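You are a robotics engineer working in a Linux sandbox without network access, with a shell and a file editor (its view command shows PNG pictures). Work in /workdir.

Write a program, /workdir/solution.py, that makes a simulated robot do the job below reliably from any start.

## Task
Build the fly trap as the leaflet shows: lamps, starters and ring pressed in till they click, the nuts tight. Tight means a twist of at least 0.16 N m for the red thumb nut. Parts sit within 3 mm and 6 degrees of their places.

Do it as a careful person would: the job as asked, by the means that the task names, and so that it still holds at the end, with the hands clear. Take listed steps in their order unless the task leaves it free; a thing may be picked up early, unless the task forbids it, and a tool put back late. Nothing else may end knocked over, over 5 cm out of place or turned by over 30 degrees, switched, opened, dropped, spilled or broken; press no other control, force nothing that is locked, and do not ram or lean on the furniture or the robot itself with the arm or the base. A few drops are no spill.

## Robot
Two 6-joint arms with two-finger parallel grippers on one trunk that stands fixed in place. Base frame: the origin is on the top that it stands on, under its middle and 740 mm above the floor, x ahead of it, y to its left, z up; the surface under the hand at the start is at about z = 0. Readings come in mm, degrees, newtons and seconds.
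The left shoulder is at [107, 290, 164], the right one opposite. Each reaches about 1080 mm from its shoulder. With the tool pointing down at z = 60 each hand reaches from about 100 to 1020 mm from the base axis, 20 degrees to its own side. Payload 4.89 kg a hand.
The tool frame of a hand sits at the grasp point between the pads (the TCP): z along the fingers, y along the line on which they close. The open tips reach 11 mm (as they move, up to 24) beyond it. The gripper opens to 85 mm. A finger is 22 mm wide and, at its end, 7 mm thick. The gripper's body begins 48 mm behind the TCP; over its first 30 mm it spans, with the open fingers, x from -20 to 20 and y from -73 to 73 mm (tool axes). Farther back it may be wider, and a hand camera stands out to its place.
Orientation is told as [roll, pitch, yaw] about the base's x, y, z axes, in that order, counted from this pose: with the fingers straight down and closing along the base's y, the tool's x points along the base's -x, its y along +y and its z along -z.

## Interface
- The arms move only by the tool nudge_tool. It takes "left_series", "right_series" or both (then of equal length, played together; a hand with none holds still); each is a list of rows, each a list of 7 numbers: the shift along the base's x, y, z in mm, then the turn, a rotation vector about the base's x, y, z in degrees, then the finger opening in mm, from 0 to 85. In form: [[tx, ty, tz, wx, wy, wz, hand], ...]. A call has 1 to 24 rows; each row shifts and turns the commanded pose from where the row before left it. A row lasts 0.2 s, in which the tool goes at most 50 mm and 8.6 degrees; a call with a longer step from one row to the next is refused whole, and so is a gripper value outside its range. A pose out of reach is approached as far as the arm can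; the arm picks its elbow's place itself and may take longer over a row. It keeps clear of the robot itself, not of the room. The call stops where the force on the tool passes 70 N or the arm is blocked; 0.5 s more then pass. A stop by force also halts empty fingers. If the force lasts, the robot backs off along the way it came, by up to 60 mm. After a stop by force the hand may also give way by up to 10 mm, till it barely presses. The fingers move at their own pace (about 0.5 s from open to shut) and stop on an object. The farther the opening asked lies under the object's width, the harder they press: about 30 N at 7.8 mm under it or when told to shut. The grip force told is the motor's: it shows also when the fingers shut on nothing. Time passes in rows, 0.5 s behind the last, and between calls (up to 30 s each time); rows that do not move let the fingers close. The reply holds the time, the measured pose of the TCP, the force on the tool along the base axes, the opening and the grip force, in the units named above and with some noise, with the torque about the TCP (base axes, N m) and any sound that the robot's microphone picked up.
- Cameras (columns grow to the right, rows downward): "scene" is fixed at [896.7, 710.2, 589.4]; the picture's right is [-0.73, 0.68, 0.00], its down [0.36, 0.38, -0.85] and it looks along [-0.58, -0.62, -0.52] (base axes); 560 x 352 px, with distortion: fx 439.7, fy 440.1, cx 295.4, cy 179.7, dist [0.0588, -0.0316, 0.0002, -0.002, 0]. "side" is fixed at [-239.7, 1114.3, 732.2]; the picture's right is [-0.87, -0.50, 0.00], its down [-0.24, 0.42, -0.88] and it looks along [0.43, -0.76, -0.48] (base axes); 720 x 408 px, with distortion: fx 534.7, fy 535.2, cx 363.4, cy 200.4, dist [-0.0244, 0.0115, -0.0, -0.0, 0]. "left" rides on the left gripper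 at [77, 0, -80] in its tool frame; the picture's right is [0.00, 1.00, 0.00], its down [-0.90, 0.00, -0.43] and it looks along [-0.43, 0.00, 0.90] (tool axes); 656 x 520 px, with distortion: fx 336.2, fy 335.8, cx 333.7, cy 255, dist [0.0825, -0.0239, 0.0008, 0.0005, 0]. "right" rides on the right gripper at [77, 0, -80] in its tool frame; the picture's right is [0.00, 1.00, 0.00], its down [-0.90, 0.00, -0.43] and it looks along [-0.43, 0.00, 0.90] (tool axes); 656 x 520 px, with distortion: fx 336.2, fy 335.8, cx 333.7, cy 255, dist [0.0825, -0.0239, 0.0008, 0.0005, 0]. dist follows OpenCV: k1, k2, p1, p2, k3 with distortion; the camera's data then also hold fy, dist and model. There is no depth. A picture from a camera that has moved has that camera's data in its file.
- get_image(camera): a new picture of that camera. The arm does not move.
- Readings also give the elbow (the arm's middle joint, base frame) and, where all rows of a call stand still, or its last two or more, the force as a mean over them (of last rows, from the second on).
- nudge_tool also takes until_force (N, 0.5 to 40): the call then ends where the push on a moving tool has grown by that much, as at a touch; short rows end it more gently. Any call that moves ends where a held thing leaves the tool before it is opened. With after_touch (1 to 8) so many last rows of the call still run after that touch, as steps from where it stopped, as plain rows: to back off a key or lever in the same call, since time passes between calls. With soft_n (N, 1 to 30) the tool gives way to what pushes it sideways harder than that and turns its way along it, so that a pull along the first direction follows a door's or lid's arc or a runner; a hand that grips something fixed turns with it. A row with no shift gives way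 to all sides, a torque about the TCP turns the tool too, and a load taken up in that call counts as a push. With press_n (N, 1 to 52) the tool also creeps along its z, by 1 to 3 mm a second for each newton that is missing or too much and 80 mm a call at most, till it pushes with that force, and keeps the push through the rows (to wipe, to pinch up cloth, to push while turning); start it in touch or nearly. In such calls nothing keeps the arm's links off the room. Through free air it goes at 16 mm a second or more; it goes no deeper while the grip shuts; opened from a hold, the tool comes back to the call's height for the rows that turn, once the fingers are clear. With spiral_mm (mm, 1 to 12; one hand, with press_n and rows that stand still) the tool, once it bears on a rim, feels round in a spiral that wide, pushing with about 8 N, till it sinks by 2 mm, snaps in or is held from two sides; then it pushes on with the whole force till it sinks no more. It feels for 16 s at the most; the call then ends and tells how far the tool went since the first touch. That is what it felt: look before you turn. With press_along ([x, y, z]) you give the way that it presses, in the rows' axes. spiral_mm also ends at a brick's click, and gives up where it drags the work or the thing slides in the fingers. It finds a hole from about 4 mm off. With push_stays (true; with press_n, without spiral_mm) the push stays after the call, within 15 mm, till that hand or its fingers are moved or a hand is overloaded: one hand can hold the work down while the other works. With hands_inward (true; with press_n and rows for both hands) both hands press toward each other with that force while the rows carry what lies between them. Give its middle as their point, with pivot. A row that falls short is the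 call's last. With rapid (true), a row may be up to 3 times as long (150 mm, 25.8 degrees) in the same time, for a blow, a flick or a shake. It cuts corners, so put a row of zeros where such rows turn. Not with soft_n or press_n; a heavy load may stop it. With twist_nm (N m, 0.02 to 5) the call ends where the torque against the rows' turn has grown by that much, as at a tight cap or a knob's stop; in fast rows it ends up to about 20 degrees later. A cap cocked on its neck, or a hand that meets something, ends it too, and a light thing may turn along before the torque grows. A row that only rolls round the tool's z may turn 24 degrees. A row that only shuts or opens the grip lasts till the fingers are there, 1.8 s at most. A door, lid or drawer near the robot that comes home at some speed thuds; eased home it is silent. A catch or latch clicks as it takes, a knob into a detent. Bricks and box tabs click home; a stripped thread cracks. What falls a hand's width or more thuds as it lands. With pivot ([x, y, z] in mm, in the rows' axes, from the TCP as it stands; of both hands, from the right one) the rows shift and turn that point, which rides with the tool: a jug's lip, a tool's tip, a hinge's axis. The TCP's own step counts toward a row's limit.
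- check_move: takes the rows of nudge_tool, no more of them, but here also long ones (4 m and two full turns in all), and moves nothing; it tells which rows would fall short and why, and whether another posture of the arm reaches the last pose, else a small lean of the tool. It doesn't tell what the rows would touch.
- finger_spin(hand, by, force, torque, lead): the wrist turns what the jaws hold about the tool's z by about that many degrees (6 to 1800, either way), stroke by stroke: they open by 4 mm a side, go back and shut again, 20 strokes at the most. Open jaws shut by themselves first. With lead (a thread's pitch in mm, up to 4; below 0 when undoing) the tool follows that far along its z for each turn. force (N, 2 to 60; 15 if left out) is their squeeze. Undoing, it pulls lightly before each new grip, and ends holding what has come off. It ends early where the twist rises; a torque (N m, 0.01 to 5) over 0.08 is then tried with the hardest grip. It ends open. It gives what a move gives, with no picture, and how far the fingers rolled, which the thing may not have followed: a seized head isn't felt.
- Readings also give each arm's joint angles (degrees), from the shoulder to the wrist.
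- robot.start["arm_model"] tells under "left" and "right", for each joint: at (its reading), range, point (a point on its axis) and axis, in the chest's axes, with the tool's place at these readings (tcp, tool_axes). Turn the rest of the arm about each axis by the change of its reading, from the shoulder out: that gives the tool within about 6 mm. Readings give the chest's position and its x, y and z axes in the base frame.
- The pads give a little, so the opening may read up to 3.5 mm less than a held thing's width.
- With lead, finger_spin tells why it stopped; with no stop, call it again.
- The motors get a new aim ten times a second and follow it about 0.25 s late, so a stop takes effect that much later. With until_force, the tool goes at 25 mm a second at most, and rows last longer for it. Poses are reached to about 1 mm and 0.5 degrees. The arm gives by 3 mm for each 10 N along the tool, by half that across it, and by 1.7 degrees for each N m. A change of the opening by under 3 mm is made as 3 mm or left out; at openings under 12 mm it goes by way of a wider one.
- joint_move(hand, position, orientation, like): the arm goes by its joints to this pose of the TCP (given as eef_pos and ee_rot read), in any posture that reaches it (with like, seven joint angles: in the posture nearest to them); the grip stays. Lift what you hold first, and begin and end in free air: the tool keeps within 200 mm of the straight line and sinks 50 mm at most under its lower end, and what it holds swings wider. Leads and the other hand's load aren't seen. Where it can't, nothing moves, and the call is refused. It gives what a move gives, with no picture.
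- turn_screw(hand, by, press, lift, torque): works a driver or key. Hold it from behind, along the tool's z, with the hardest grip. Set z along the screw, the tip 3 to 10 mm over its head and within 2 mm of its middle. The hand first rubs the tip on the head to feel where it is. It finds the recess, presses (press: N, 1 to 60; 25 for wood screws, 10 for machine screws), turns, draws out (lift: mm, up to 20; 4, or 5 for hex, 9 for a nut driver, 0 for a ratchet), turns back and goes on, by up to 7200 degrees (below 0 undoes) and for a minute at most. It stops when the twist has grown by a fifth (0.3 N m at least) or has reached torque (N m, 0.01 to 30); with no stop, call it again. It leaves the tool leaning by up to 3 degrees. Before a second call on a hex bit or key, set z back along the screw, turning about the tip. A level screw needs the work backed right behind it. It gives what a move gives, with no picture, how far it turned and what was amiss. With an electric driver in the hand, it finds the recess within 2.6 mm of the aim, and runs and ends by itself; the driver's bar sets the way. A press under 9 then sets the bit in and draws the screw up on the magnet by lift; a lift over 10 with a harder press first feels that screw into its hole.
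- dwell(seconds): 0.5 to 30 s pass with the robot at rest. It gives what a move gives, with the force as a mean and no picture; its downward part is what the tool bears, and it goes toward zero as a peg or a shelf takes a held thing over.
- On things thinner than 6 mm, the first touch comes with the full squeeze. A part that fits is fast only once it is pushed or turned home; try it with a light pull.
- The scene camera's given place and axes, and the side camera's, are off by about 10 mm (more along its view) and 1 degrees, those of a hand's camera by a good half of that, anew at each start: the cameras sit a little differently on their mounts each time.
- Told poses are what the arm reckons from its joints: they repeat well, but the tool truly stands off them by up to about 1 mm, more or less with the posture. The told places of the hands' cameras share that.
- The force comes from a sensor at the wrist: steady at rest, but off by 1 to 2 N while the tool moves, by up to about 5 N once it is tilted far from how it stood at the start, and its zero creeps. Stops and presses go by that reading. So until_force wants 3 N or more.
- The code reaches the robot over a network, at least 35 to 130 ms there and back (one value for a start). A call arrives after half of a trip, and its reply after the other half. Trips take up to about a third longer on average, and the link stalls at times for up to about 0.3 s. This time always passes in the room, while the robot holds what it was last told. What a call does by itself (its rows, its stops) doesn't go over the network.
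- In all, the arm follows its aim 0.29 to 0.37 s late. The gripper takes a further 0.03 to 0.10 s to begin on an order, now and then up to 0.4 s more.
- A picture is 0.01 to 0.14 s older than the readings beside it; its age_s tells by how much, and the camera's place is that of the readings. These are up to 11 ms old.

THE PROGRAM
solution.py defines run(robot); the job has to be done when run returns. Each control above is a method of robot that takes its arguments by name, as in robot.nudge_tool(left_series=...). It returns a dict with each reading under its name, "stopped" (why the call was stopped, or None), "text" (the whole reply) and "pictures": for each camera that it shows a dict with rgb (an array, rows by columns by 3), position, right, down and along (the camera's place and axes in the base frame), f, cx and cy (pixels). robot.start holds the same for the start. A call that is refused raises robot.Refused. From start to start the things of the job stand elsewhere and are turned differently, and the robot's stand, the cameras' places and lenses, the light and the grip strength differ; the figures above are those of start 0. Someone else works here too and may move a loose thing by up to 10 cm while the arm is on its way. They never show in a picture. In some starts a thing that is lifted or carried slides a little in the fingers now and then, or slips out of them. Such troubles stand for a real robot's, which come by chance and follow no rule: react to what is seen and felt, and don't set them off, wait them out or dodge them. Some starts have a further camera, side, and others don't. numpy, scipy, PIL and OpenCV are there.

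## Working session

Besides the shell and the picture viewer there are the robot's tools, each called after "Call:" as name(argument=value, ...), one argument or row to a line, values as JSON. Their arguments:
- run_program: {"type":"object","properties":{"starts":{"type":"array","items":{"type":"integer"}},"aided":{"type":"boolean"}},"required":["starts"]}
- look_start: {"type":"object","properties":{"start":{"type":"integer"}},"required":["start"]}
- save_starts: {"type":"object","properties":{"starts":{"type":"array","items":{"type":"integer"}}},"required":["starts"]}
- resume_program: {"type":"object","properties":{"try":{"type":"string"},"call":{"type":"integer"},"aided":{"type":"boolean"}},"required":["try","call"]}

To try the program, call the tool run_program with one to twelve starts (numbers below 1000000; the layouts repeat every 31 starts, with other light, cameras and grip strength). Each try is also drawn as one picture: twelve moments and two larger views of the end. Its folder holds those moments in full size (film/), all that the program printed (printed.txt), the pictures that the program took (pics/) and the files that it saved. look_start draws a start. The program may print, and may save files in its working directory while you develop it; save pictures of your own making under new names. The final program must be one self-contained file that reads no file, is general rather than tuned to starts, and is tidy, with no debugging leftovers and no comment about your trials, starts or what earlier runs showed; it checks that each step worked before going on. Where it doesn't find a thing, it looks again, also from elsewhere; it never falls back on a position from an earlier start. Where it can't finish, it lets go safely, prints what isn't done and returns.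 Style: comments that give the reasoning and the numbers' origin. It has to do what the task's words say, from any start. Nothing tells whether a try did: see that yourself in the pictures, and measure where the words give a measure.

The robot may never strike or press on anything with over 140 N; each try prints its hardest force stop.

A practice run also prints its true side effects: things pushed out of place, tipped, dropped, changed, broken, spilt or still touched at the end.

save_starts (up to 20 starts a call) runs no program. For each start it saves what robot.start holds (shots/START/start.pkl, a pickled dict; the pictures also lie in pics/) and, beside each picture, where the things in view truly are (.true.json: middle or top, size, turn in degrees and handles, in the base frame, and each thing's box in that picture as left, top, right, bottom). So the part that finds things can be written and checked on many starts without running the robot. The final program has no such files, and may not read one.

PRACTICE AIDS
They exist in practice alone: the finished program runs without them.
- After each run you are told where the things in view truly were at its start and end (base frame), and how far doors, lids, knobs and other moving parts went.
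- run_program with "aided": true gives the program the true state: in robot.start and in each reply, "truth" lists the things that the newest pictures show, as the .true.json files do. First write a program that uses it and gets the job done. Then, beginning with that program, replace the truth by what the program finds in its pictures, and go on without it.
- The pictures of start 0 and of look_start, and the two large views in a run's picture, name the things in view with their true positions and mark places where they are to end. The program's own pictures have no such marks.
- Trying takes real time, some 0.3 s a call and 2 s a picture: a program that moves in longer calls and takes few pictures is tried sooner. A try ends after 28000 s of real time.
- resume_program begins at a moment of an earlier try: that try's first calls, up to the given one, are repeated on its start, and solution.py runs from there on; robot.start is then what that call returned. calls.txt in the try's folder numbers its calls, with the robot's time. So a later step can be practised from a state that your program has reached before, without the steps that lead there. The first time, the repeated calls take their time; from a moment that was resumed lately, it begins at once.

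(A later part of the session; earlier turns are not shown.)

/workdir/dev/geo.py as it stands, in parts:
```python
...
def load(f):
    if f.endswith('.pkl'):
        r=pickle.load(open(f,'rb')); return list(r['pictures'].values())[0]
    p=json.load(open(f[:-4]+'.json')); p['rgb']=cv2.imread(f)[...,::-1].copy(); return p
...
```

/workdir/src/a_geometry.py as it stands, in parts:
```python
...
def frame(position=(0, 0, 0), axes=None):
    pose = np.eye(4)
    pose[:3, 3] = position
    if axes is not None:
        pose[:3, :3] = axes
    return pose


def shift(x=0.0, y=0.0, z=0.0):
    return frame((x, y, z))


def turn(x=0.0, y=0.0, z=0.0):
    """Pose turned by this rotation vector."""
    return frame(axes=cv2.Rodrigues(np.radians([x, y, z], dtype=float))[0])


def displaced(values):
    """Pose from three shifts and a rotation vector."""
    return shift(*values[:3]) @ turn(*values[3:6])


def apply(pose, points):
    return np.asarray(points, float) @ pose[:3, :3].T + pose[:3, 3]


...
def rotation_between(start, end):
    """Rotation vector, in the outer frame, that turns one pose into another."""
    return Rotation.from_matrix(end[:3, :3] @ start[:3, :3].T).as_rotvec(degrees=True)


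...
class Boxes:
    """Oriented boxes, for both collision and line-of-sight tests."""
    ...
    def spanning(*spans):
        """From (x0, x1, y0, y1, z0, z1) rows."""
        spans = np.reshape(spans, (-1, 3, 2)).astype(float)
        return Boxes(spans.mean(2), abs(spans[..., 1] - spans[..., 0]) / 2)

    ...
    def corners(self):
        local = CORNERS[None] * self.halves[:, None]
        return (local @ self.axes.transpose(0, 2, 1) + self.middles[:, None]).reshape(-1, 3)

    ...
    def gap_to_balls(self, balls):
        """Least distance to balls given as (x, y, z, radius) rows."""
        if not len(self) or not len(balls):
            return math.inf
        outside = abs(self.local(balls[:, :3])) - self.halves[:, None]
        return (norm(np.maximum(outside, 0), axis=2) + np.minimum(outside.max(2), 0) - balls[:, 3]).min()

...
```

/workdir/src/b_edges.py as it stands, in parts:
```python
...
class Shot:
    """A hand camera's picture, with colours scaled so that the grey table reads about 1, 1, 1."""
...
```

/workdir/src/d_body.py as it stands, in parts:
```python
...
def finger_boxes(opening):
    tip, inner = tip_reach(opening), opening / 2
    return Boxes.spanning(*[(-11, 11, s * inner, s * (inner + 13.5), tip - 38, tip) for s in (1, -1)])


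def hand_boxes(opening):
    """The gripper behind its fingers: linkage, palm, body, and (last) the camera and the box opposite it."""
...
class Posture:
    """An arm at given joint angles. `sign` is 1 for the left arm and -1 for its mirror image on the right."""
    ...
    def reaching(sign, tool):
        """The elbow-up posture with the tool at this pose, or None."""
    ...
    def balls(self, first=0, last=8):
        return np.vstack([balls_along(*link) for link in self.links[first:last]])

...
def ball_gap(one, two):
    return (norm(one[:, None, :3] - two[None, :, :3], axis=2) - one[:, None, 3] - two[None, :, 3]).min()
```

```bash
cd /workdir; cat > src/e_arms.py <<'E'
# ----------------------------------------------------------------------------
# Moving one arm
# ----------------------------------------------------------------------------
FAST = 46.0             # mm a row, just under the 50 that a row may go
DEGREES_PER_MM = 0.175  # a row of 46 mm may turn by 8 degrees, just under the limit of 8.6
MOST_ROWS = 24


class Trouble(Exception):
    """A step did not go as meant. Whoever catches it looks again and tries anew."""


def step_between(start, end):
    """Shift and rotation vector from one pose to another, as a row wants them."""
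    return np.r_[end[:3, 3] - start[:3, 3], rotation_between(start, end)]


def stepped(pose, step):
    return frame(pose[:3, 3] + step[:3], turn(*step[3:])[:3, :3] @ pose[:3, :3])


def effort(start, end):
    """Length of a move in mm, where a turn counts as the shift that takes as long."""
    step = step_between(start, end)
    return max(norm(step[:3]), norm(step[3:]) / DEGREES_PER_MM)


def straight(start, end, spacing):
    step = step_between(start, end)
    return [stepped(start, part * step) for part in np.linspace(0, 1, 2 + int(effort(start, end) / spacing))]


def resampled(poses, pace):
    """Poses at most `pace` apart along a path. Long rows start and end gently, or the lagging arm cuts corners."""
    ends = np.r_[0, np.cumsum([effort(a, b) + 1e-6 for a, b in zip(poses, poses[1:])])]
    for count in itertools.count(math.ceil(ends[-1] / pace)):
        rank = np.minimum(np.arange(count), np.arange(count)[::-1])
        shares = np.minimum(1, (rank + 0.7) / 1.7) if pace > 10 else np.ones(count)
        if shares.sum() * pace >= ends[-1]:
            break
    places = np.interp(np.cumsum(shares) / shares.sum() * ends[-1], ends, np.arange(len(poses)))
    before = np.minimum(places.astype(int), len(poses) - 2)
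    return [stepped(poses[k], (place - k) * step_between(poses[k], poses[k + 1])) for k, place in zip(before, places)]


class Arm:
    """One arm with its gripper and camera. Rows are always reckoned from the measured pose, so that what the
    joints' friction swallows of one move is made up in the next."""

    def __init__(self, robot, name, sign):
        self.robot, self.name, self.sign = robot, name, sign
        self.other = None
        self.camera_fix = np.zeros(6)       # how the camera truly sits on its mount
        self.held, self.grip = None, None   # the thing in the fingers, and its pose in the tool frame
        self.sounds = ""
        self.read(robot.start)
        self.asked = min(self.opening, 85.0)

    def read(self, reply):
        def told(what):
            return np.array(reply[f"{self.name}_{what}"], float)

        self.tool = frame(told("eef_pos"), Rotation.from_euler("xyz", told("ee_rot"), degrees=True).as_matrix()) @ DOWN
        self.opening = float(np.clip(told("opening"), 0, 85))
        self.force = told("mean force" if f"{self.name}_mean force" in reply else "ft_force")
        self.torque = told("wrist_torque")
        self.posture = Posture(self.sign, np.delete(told("joint angles"), 2))    # the third reading is a dummy
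        if self.held:
            self.held.pose = self.tool @ self.grip

    def call(self, control, **arguments):
        try:
            reply = getattr(self.robot, control)(**arguments)
        except self.robot.Refused as refusal:
            raise Trouble(f"{control} was refused: {refusal}") from refusal
        self.read(reply)
        self.other.read(reply)
        self.sounds += reply["text"]
        return reply

    def nudge(self, steps, **options):
        """Plays these steps; returns why the call was stopped, or None."""
        rows = [[float(value) for value in (*step, self.asked)] for step in steps]
        return self.call("nudge_tool", **{f"{self.name}_series": rows}, **options)["stopped"]

    def follow(self, legs, pace=FAST, **options):
        """Runs along paths of poses, with a short rest between them; returns why it was stopped, or None."""
        steps = []
        for leg in legs:
            poses = [leg[0]] + resampled(leg, pace)
            steps += [np.zeros(6)] * bool(steps) + [step_between(a, b) for a, b in zip(poses, poses[1:])]
        for part in np.array_split(steps, math.ceil(len(steps) / MOST_ROWS)):
            stopped = self.nudge(part, **options)
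            if stopped:
                return stopped
        return None

    def glide(self, goal, pace=20.0):
        """Goes straight through free air."""
        stopped = self.follow([[self.tool, goal]], pace)
        if stopped:
            raise Trouble(f"the {self.name} arm was {stopped}")

    def feel(self, goal, force, pace):
        """Goes straight until the push has grown by `force`; tells whether it did."""
        return bool(self.follow([[self.tool, goal]], pace, until_force=force))

    def settle(self, goal, about=None, within=0.2):
        """Takes out the last millimetre, judged at the point `about` (tool frame) that has to be exact."""
        about = np.zeros(3) if about is None else about
        for _ in range(5):
            step = step_between(self.tool, goal)
            if norm(apply(self.tool, about) - apply(goal, about)) < within and norm(step[3:]) < 1.5 * within:
                return
            self.glide(goal, 8.0)

    def open_to(self, opening):
        self.asked = float(np.clip(opening, 0, 85))
        self.nudge([np.zeros(6)])

    def body(self, opening=None):
        """The hand and what it holds, in the tool frame."""
        opening = self.opening if opening is None else opening
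        boxes = finger_boxes(opening) + hand_boxes(opening)
        return boxes + self.held.shape.boxes.at(self.grip) if self.held else boxes

    def look(self):
        picture = self.robot.get_image(camera=self.name)["pictures"][self.name]
        # The camera's told axes are steadier than the tool's angles, which come rounded to 0.1 degree.
        axes = Rotation.from_matrix(np.column_stack([picture[key] for key in ("right", "down", "along")]))
        tool = frame(self.tool[:3, 3], axes.as_matrix() @ MOUNT[:3, :3].T)
        shot = Shot(picture, tool @ MOUNT @ displaced(self.camera_fix), tool, self.opening)
        shot.arm = self
        # What the robot itself hides; the camera's own box is the hand's last.
        shot.robot = (self.posture.boxes()[:5] + self.other.posture.boxes()
                      + (finger_boxes(self.opening) + hand_boxes(self.opening)[:-1]).at(tool)
                      + (finger_boxes(self.other.opening) + hand_boxes(self.other.opening)).at(self.other.tool))
        return shot

    def tool_for_eye(self, eye):
        return eye @ inv(MOUNT @ displaced(self.camera_fix))
E
cat > src/f_paths.py <<'E'
# ----------------------------------------------------------------------------
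# Finding a way. The robot keeps clear of itself but not of the room, so every path is checked here first.
# ----------------------------------------------------------------------------
TABLE_SLAB = Boxes.spanning((*TABLE, -60, 0))
TRAVEL_GAP = 14.0   # mm kept in fast moves, which lag and cut corners by several mm
LINK_GAP = 8.0      # mm more for the arms' links, whose outlines are only roughly known


class Space:
    """What an arm must keep clear of: the room, these boxes, and the other arm in a given posture."""

    def __init__(self, boxes, other_posture, other_body=None):
        self.fixed = ROOM + TABLE_SLAB + boxes
        # Without a body, the other arm is taken to give way, and only its column counts.
        self.balls = other_posture.balls(0, 1 if other_body is None else 8)
        self.hand = Boxes() if other_body is None else other_body.at(other_posture.tool)

    def gap(self, posture, body, enough=40.0):
        """The least gap of an arm whose hand and load are `body`, looked for up to `enough`."""
        if posture is None:
            return -math.inf
        hand, links = body.at(posture.tool), posture.balls(1)
        rough = min(self.fixed.gap_to_balls(links), self.hand.gap_to_balls(links), ball_gap(links, self.balls),
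                    hand.gap_to_balls(self.balls), hand.gap_to_balls(posture.balls(0, 6)),
                    ball_gap(posture.balls(5), posture.balls(0, 3)) + LINK_GAP)
        return min(rough - LINK_GAP, hand.gap(self.fixed + self.hand, enough))

    def least_gap(self, sign, poses, body, enough=40.0, give_up=0.0):
        """The least gap along a path of tool poses; a jump in the joints counts as no way at all."""
        least, last = enough, None
        for pose in poses:
            posture = Posture.reaching(sign, pose)
            if posture is None or (last is not None and abs(posture.joints - last.joints).max() > 30):
                return -math.inf
            least, last = min(least, self.gap(posture, body, enough)), posture
            if least < give_up:
                break
        return least


def swung(start, end):
    """Tool poses along the straight line between two postures' joint angles."""
    count = 2 + int((abs(end.joints - start.joints) * [1, 1, 0.8, 0.5, 0.5, 0.4]).max() / 2.5)
    return [Posture(start.sign, joints).tool for joints in np.linspace(start.joints, end.joints, count)]


def raised(posture, height):
    """The posture with the tool lifted straight up to this height, or as near to it as the arm reaches."""
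    for lift in np.arange(height - posture.tool[2, 3], 10, -40):
        higher = Posture.reaching(posture.sign, shift(z=lift) @ posture.tool)
        if higher:
            return higher
    return posture


def find_way(space, start, end, body):
    """Legs of tool poses from one posture to another, or None. It tries the direct way, then ways over the
    top of everything, then detours through postures picked at random."""
    def leg(a, b, poses):
        # Near its ends a way may be as tight as those ends are.
        need = min(TRAVEL_GAP, tightest if a is start or b is end else TRAVEL_GAP)
        return poses if space.least_gap(start.sign, poses, body, need + 1, need) >= need else None

    def upright_leg(a, b):
        return [] if a is b else leg(a, b, straight(a.tool, b.tool, 20))

    def across(a, b):
        return leg(a, b, straight(a.tool, b.tool, 25)) or leg(a, b, swung(a, b))

    tightest = max(1.0, min(space.gap(start, body), space.gap(end, body)) - 1.5)
    if tightest >= TRAVEL_GAP - 1.5 or effort(start.tool, end.tool) < 60:
        direct = across(start, end)
        if direct:
            return [direct]
    ups, downs = [(start, [])], [(end, [])]
    for height in (240, 310, 390, 480):
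        up, down = raised(start, height), raised(end, height)
        rise, sink = upright_leg(start, up), upright_leg(down, end)
        ups += [(up, rise)] * bool(rise)
        downs += [(down, sink)] * bool(sink)
        middle = rise is not None and sink is not None and across(up, down)
        if middle:
            return [poses for poses in (rise, middle, sink) if poses]
    chance = np.random.default_rng(0)
    for attempt in range(80):
        (up, rise), (down, sink) = ups[chance.integers(len(ups))], downs[chance.integers(len(downs))]
        joints = (up.joints + down.joints) / 2 + chance.normal(0, 0.5 + attempt / 60, 6) * [35, 25, 25, 25, 15, 40]
        via = Posture.reaching(start.sign, Posture(start.sign, np.clip(joints, JOINT_LOW + 1, JOINT_HIGH - 1)).tool)
        if space.gap(via, body) >= TRAVEL_GAP:
            there = leg(up, via, swung(up, via))
            onward = there and leg(via, down, swung(via, down))
            if onward:
                return [poses for poses in (rise, there, onward, sink) if poses]
    return None


def parking_places(arm):
    """Postures with the hand high and hanging down, those that point outward and ahead first."""
    places = []
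    for pan in (-10, 15, -35, -60, 45, -90, 75, -120, -150, 105, 135):
        for shoulder, elbow in ((-20, 95), (-35, 115), (5, 70)):
            roll = np.clip(arm.posture.joints[5], -100, 100)
            places.append(Posture(arm.sign, [pan, shoulder, elbow, shoulder + elbow, 90, roll]))
    return places


class Workshop:
    """Both arms and all that is known to stand on the table."""

    def __init__(self, robot):
        self.left, self.right = Arm(robot, "left", 1), Arm(robot, "right", -1)
        self.left.other, self.right.other = self.right, self.left
        self.arms = [self.left, self.right]
        self.things, self.base = [], None
        # Until the table is surveyed, all room up to the height of the leaflet counts as taken.
        self.unseen = Boxes.spanning((150, 800, -640, 640, 0, 190), (600, 800, -640, 640, 0, 270))

    def boxes(self, but=()):
        carried = [arm.held for arm in self.arms]
        return sum((thing.boxes() for thing in self.things if thing not in carried and thing not in but), self.unseen)

    def space(self, arm, but=(), other_gives_way=False):
        return Space(self.boxes(but), arm.other.posture, None if other_gives_way else arm.other.body())

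    def go(self, arm, goal):
        """Travels with the other arm where it is; tells whether there was a way."""
        if effort(arm.tool, goal.tool) < 3:
            return True
        space = self.space(arm)
        legs = space.gap(goal, arm.body()) > 0 and find_way(space, arm.posture, goal, arm.body())
        if not legs:
            return False
        legs[0][0] = arm.tool
        stopped = arm.follow(legs)
        if stopped or effort(arm.tool, goal.tool) > 15:
            raise Trouble(f"the {arm.name} arm did not arrive ({stopped})")
        return True

    def parkings(self, arm, postures, body):
        """Where the other arm can wait while this one takes these postures."""
        other, boxes = arm.other, self.boxes()
        spaces = [Space(boxes, posture, body) for posture in postures]
        for place in parking_places(other):
            if all(space.gap(place, other.body()) > 20 for space in spaces):
                yield place

    def travel(self, arm, tool, then=()):
        """Brings the tool to a pose. The other arm gives way if need be, also for the poses that come next."""
        postures = [Posture.reaching(arm.sign, pose) for pose in (tool, *then)]
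        if not all(postures):
            raise Trouble(f"out of the {arm.name} arm's reach")
        apart = Space(Boxes(), arm.other.posture, arm.other.body())
        apart.fixed = Boxes()
        if all(apart.gap(posture, arm.body()) > TRAVEL_GAP for posture in postures) and self.go(arm, postures[0]):
            return
        for place in itertools.islice(self.parkings(arm, postures, arm.body()), 6):
            if self.go(arm.other, place) and self.go(arm, postures[0]):
                return
        raise Trouble(f"no way for the {arm.name} arm")

    def park(self, arm):
        for place in parking_places(arm)[:12]:
            if self.space(arm).gap(place, arm.body()) > 20 and self.go(arm, place):
                return
E
python - <<'E'
exec(open('/workdir/dev/dv.py').read())
import time
class R: 
    start=pickle.load(open('shots/1/start.pkl','rb'))
w=Workshop(R)
for a in w.arms:
    sp=w.space(a)
    t=time.time()
    print([ (tuple(p.joints[:2].astype(int).tolist()),p.tool[:3,3].astype(int).tolist(),round(sp.gap(p,a.body()))) for p in parking_places(a)])
    print((time.time()-t)/33)
p=w.left.posture; sp=w.space(w.left); b=w.left.body()
t=time.time()
for i in range(100): sp.gap(p,b)
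print((time.time()-t)*10,'ms')
t=time.time()
for i in range(100): Posture.reaching(1,p.tool)
print((time.time()-t)*10,'ms')
E
```

```text
[((-10, -20), [411, 345, 422], -5), ((-10, -35), [321, 330, 338], -5), ((-10, 5), [591, 377, 446], -5), ((15, -20), [347, 204, 422], 20), ((15, -35), [259, 227, 338], 20), ((15, 5), [523, 157, 446], 20), ((-35, -20), [409, 501, 422], -63), ((-35, -35), [335, 449, 338], -63), ((-35, 5), [559, 606, 446], -63), ((-60, -20), [342, 641, 422], -96), ((-60, -35), [297, 562, 338], -96), ((-60, 5), [433, 799, 446], -96), ((45, -20), [200, 89, 422], 20), ((45, -35), [136, 153, 338], 20), ((45, 5), [329, -39, 446], 20), ((-90, -20), [194, 753, 422], -96), ((-90, -35), [194, 662, 338], -96), ((-90, 5), [194, 935, 446], -96), ((75, -20), [16, 63, 422], 20), ((75, -35), [-6, 151, 338], 20), ((75, 5), [64, -112, 446], 20), ((-120, -20), [9, 775, 422], -96), ((-120, -35), [54, 696, 338], -96), ((-120, 5), [-81, 933, 446], -96), ((-150, -20), [-161, 702, 422], -52), ((-150, -35), [-82, 657, 338], -55), ((-150, 5), [-319, 793, 446], -52), ((105, -20), [-155, 132, 422], 20), ((105, -35), [-132, 220, 338], 20), ((105, 5), [-202, -43, 446], -35), ((135, -20), [-270, 279, 422], 20), ((135, -35), [-206, 343, 338], 20), ((135, 5), [-399, 150, 446], 20)]
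0.0007675633285984849
[((-10, -20), [411, -345, 422], -5), ((-10, -35), [321, -330, 338], -5), ((-10, 5), [591, -377, 446], -5), ((15, -20), [347, -204, 422], 20), ((15, -35), [259, -227, 338], 20), ((15, 5), [523, -157, 446], 20), ((-35, -20), [409, -501, 422], -63), ((-35, -35), [335, -449, 338], -63), ((-35, 5), [559, -606, 446], -78), ((-60, -20), [342, -641, 422], -96), ((-60, -35), [297, -562, 338], -96), ((-60, 5), [433, -799, 446], -180), ((45, -20), [200, -89, 422], 20), ((45, -35), [136, -153, 338], -13), ((45, 5), [329, 39, 446], 20), ((-90, -20), [194, -753, 422], -164), ((-90, -35), [194, -662, 338], -96), ((-90, 5), [194, -935, 446], -168), ((75, -20), [16, -63, 422], 7), ((75, -35), [-6, -151, 338], -81), ((75, 5), [64, 112, 446], 20), ((-120, -20), [9, -775, 422], -190), ((-120, -35), [54, -696, 338], -130), ((-120, 5), [-81, -933, 446], -176), ((-150, -20), [-161, -702, 422], -149), ((-150, -35), [-82, -657, 338], -104), ((-150, 5), [-319, -793, 446], -182), ((105, -20), [-155, -132, 422], -26), ((105, -35), [-132, -220, 338], -121), ((105, 5), [-202, 43, 446], -35), ((135, -20), [-270, -279, 422], -53), ((135, -35), [-206, -343, 338], -123), ((135, 5), [-399, -150, 446], 20)]
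0.0008026686581698331
0.671534538269043 ms
0.08245468139648438 ms
```

```bash
cd /workdir; python - <<'E'
import re
s=open('src/f_paths.py').read()
s=s.replace("Boxes.spanning((150, 800, -640, 640, 0, 190), (600, 800, -640, 640, 0, 270))","Boxes.spanning((300, 800, -640, 640, 0, 190), (600, 800, -640, 640, 0, 270))")
s=s.replace("arm.body()) > 20","arm.body()) > 18").replace("other.body()) > 20","other.body()) > 18")
open('src/f_paths.py','w').write(s)
E
cat > dev/build.py <<'E'
#!/usr/bin/env python3
"""build.py [dev_main.py]  -> solution.py ; with an argument, the dev hook and that main are appended."""
import glob,sys
parts=[open(f).read().rstrip('\n') for f in sorted(glob.glob('/workdir/src/*.py'))]
if len(sys.argv)>1:
    parts+=[open('/workdir/dev/hook.py').read()]+[open(f).read() for f in sys.argv[1:]]
open('/workdir/solution.py','w').write('\n\n\n'.join(parts)+'\n')
compile(open('/workdir/solution.py').read(),'solution.py','exec')
print('built',sum(p.count('\n') for p in parts),'lines')
E
cat > dev/hook.py <<'E'
# ---- development hook (not part of the final program) ----
import pickle as _pk, time as _tm, traceback as _tb, os as _os
np.set_printoptions(precision=2,suppress=True,linewidth=170)
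class Rec:
    """Wraps the robot: counts calls and records replies."""
    def __init__(s,robot,n=0):
        s._r=robot; s.start=robot.start; s.Refused=robot.Refused; s.n=n; s.t=robot.start['time']; s.f=open('calls.pkl','wb')
        _pk.dump(('start',{}, {k:v for k,v in robot.start.items() if k!='pictures'}),s.f)
    def __getattr__(s,name):
        if name.startswith('__'): raise AttributeError(name)
        fn=getattr(s._r,name)
        def call(**kw):
            s.n+=1
            r=fn(**kw); s.t=r.get('time',s.t); q=dict(r)
            if r.get('pictures'):
                q['pictures']={c:{k:v for k,v in p.items() if k!='rgb'} for c,p in r['pictures'].items()}
                for c,p in r['pictures'].items(): cv2.imwrite(f'c{s.n:04d}_{c}.png',p['rgb'][...,::-1])
            _pk.dump((name,kw,q),s.f); s.f.flush()
            return r
        return call
    def __getstate__(s): return {}
REC=None
def log(*a):
    print(f'[{REC.n} {REC.t:.0f}s]',*a,flush=True)
E
cat > dev/x_survey.py <<'E'
def run(robot):
    global REC
    REC=Rec(robot); w=Workshop(REC)
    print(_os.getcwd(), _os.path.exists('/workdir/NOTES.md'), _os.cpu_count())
    for a in w.arms:
        a.asked=0; a.glide(shift(z=max(0,400-a.tool[2,3]))@a.tool,FAST)
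    shots=[]
    for a,x,y in ((w.left,280,400),(w.right,280,-390),(w.left,540,380),(w.right,520,-380),(w.left,330,30),(w.right,300,-60),(w.right,540,0)):
        t=_tm.process_time()
        try:
            w.travel(a,a.tool_for_eye(shift(x,y,540)@DOWN@turn(z=90)))
            s=a.look(); log(a.name,x,y,a.tool[:3,3],round(_tm.process_time()-t,2))
            shots.append((REC.n,a.name,s.tool,s.opening,s.robot.middles,s.robot.halves,s.robot.axes))
        except Trouble as e: log('trouble',e)
    _pk.dump(shots,open('shots.pkl','wb'))
E
python dev/build.py dev/x_survey.py
```

```text
built 982 lines
```

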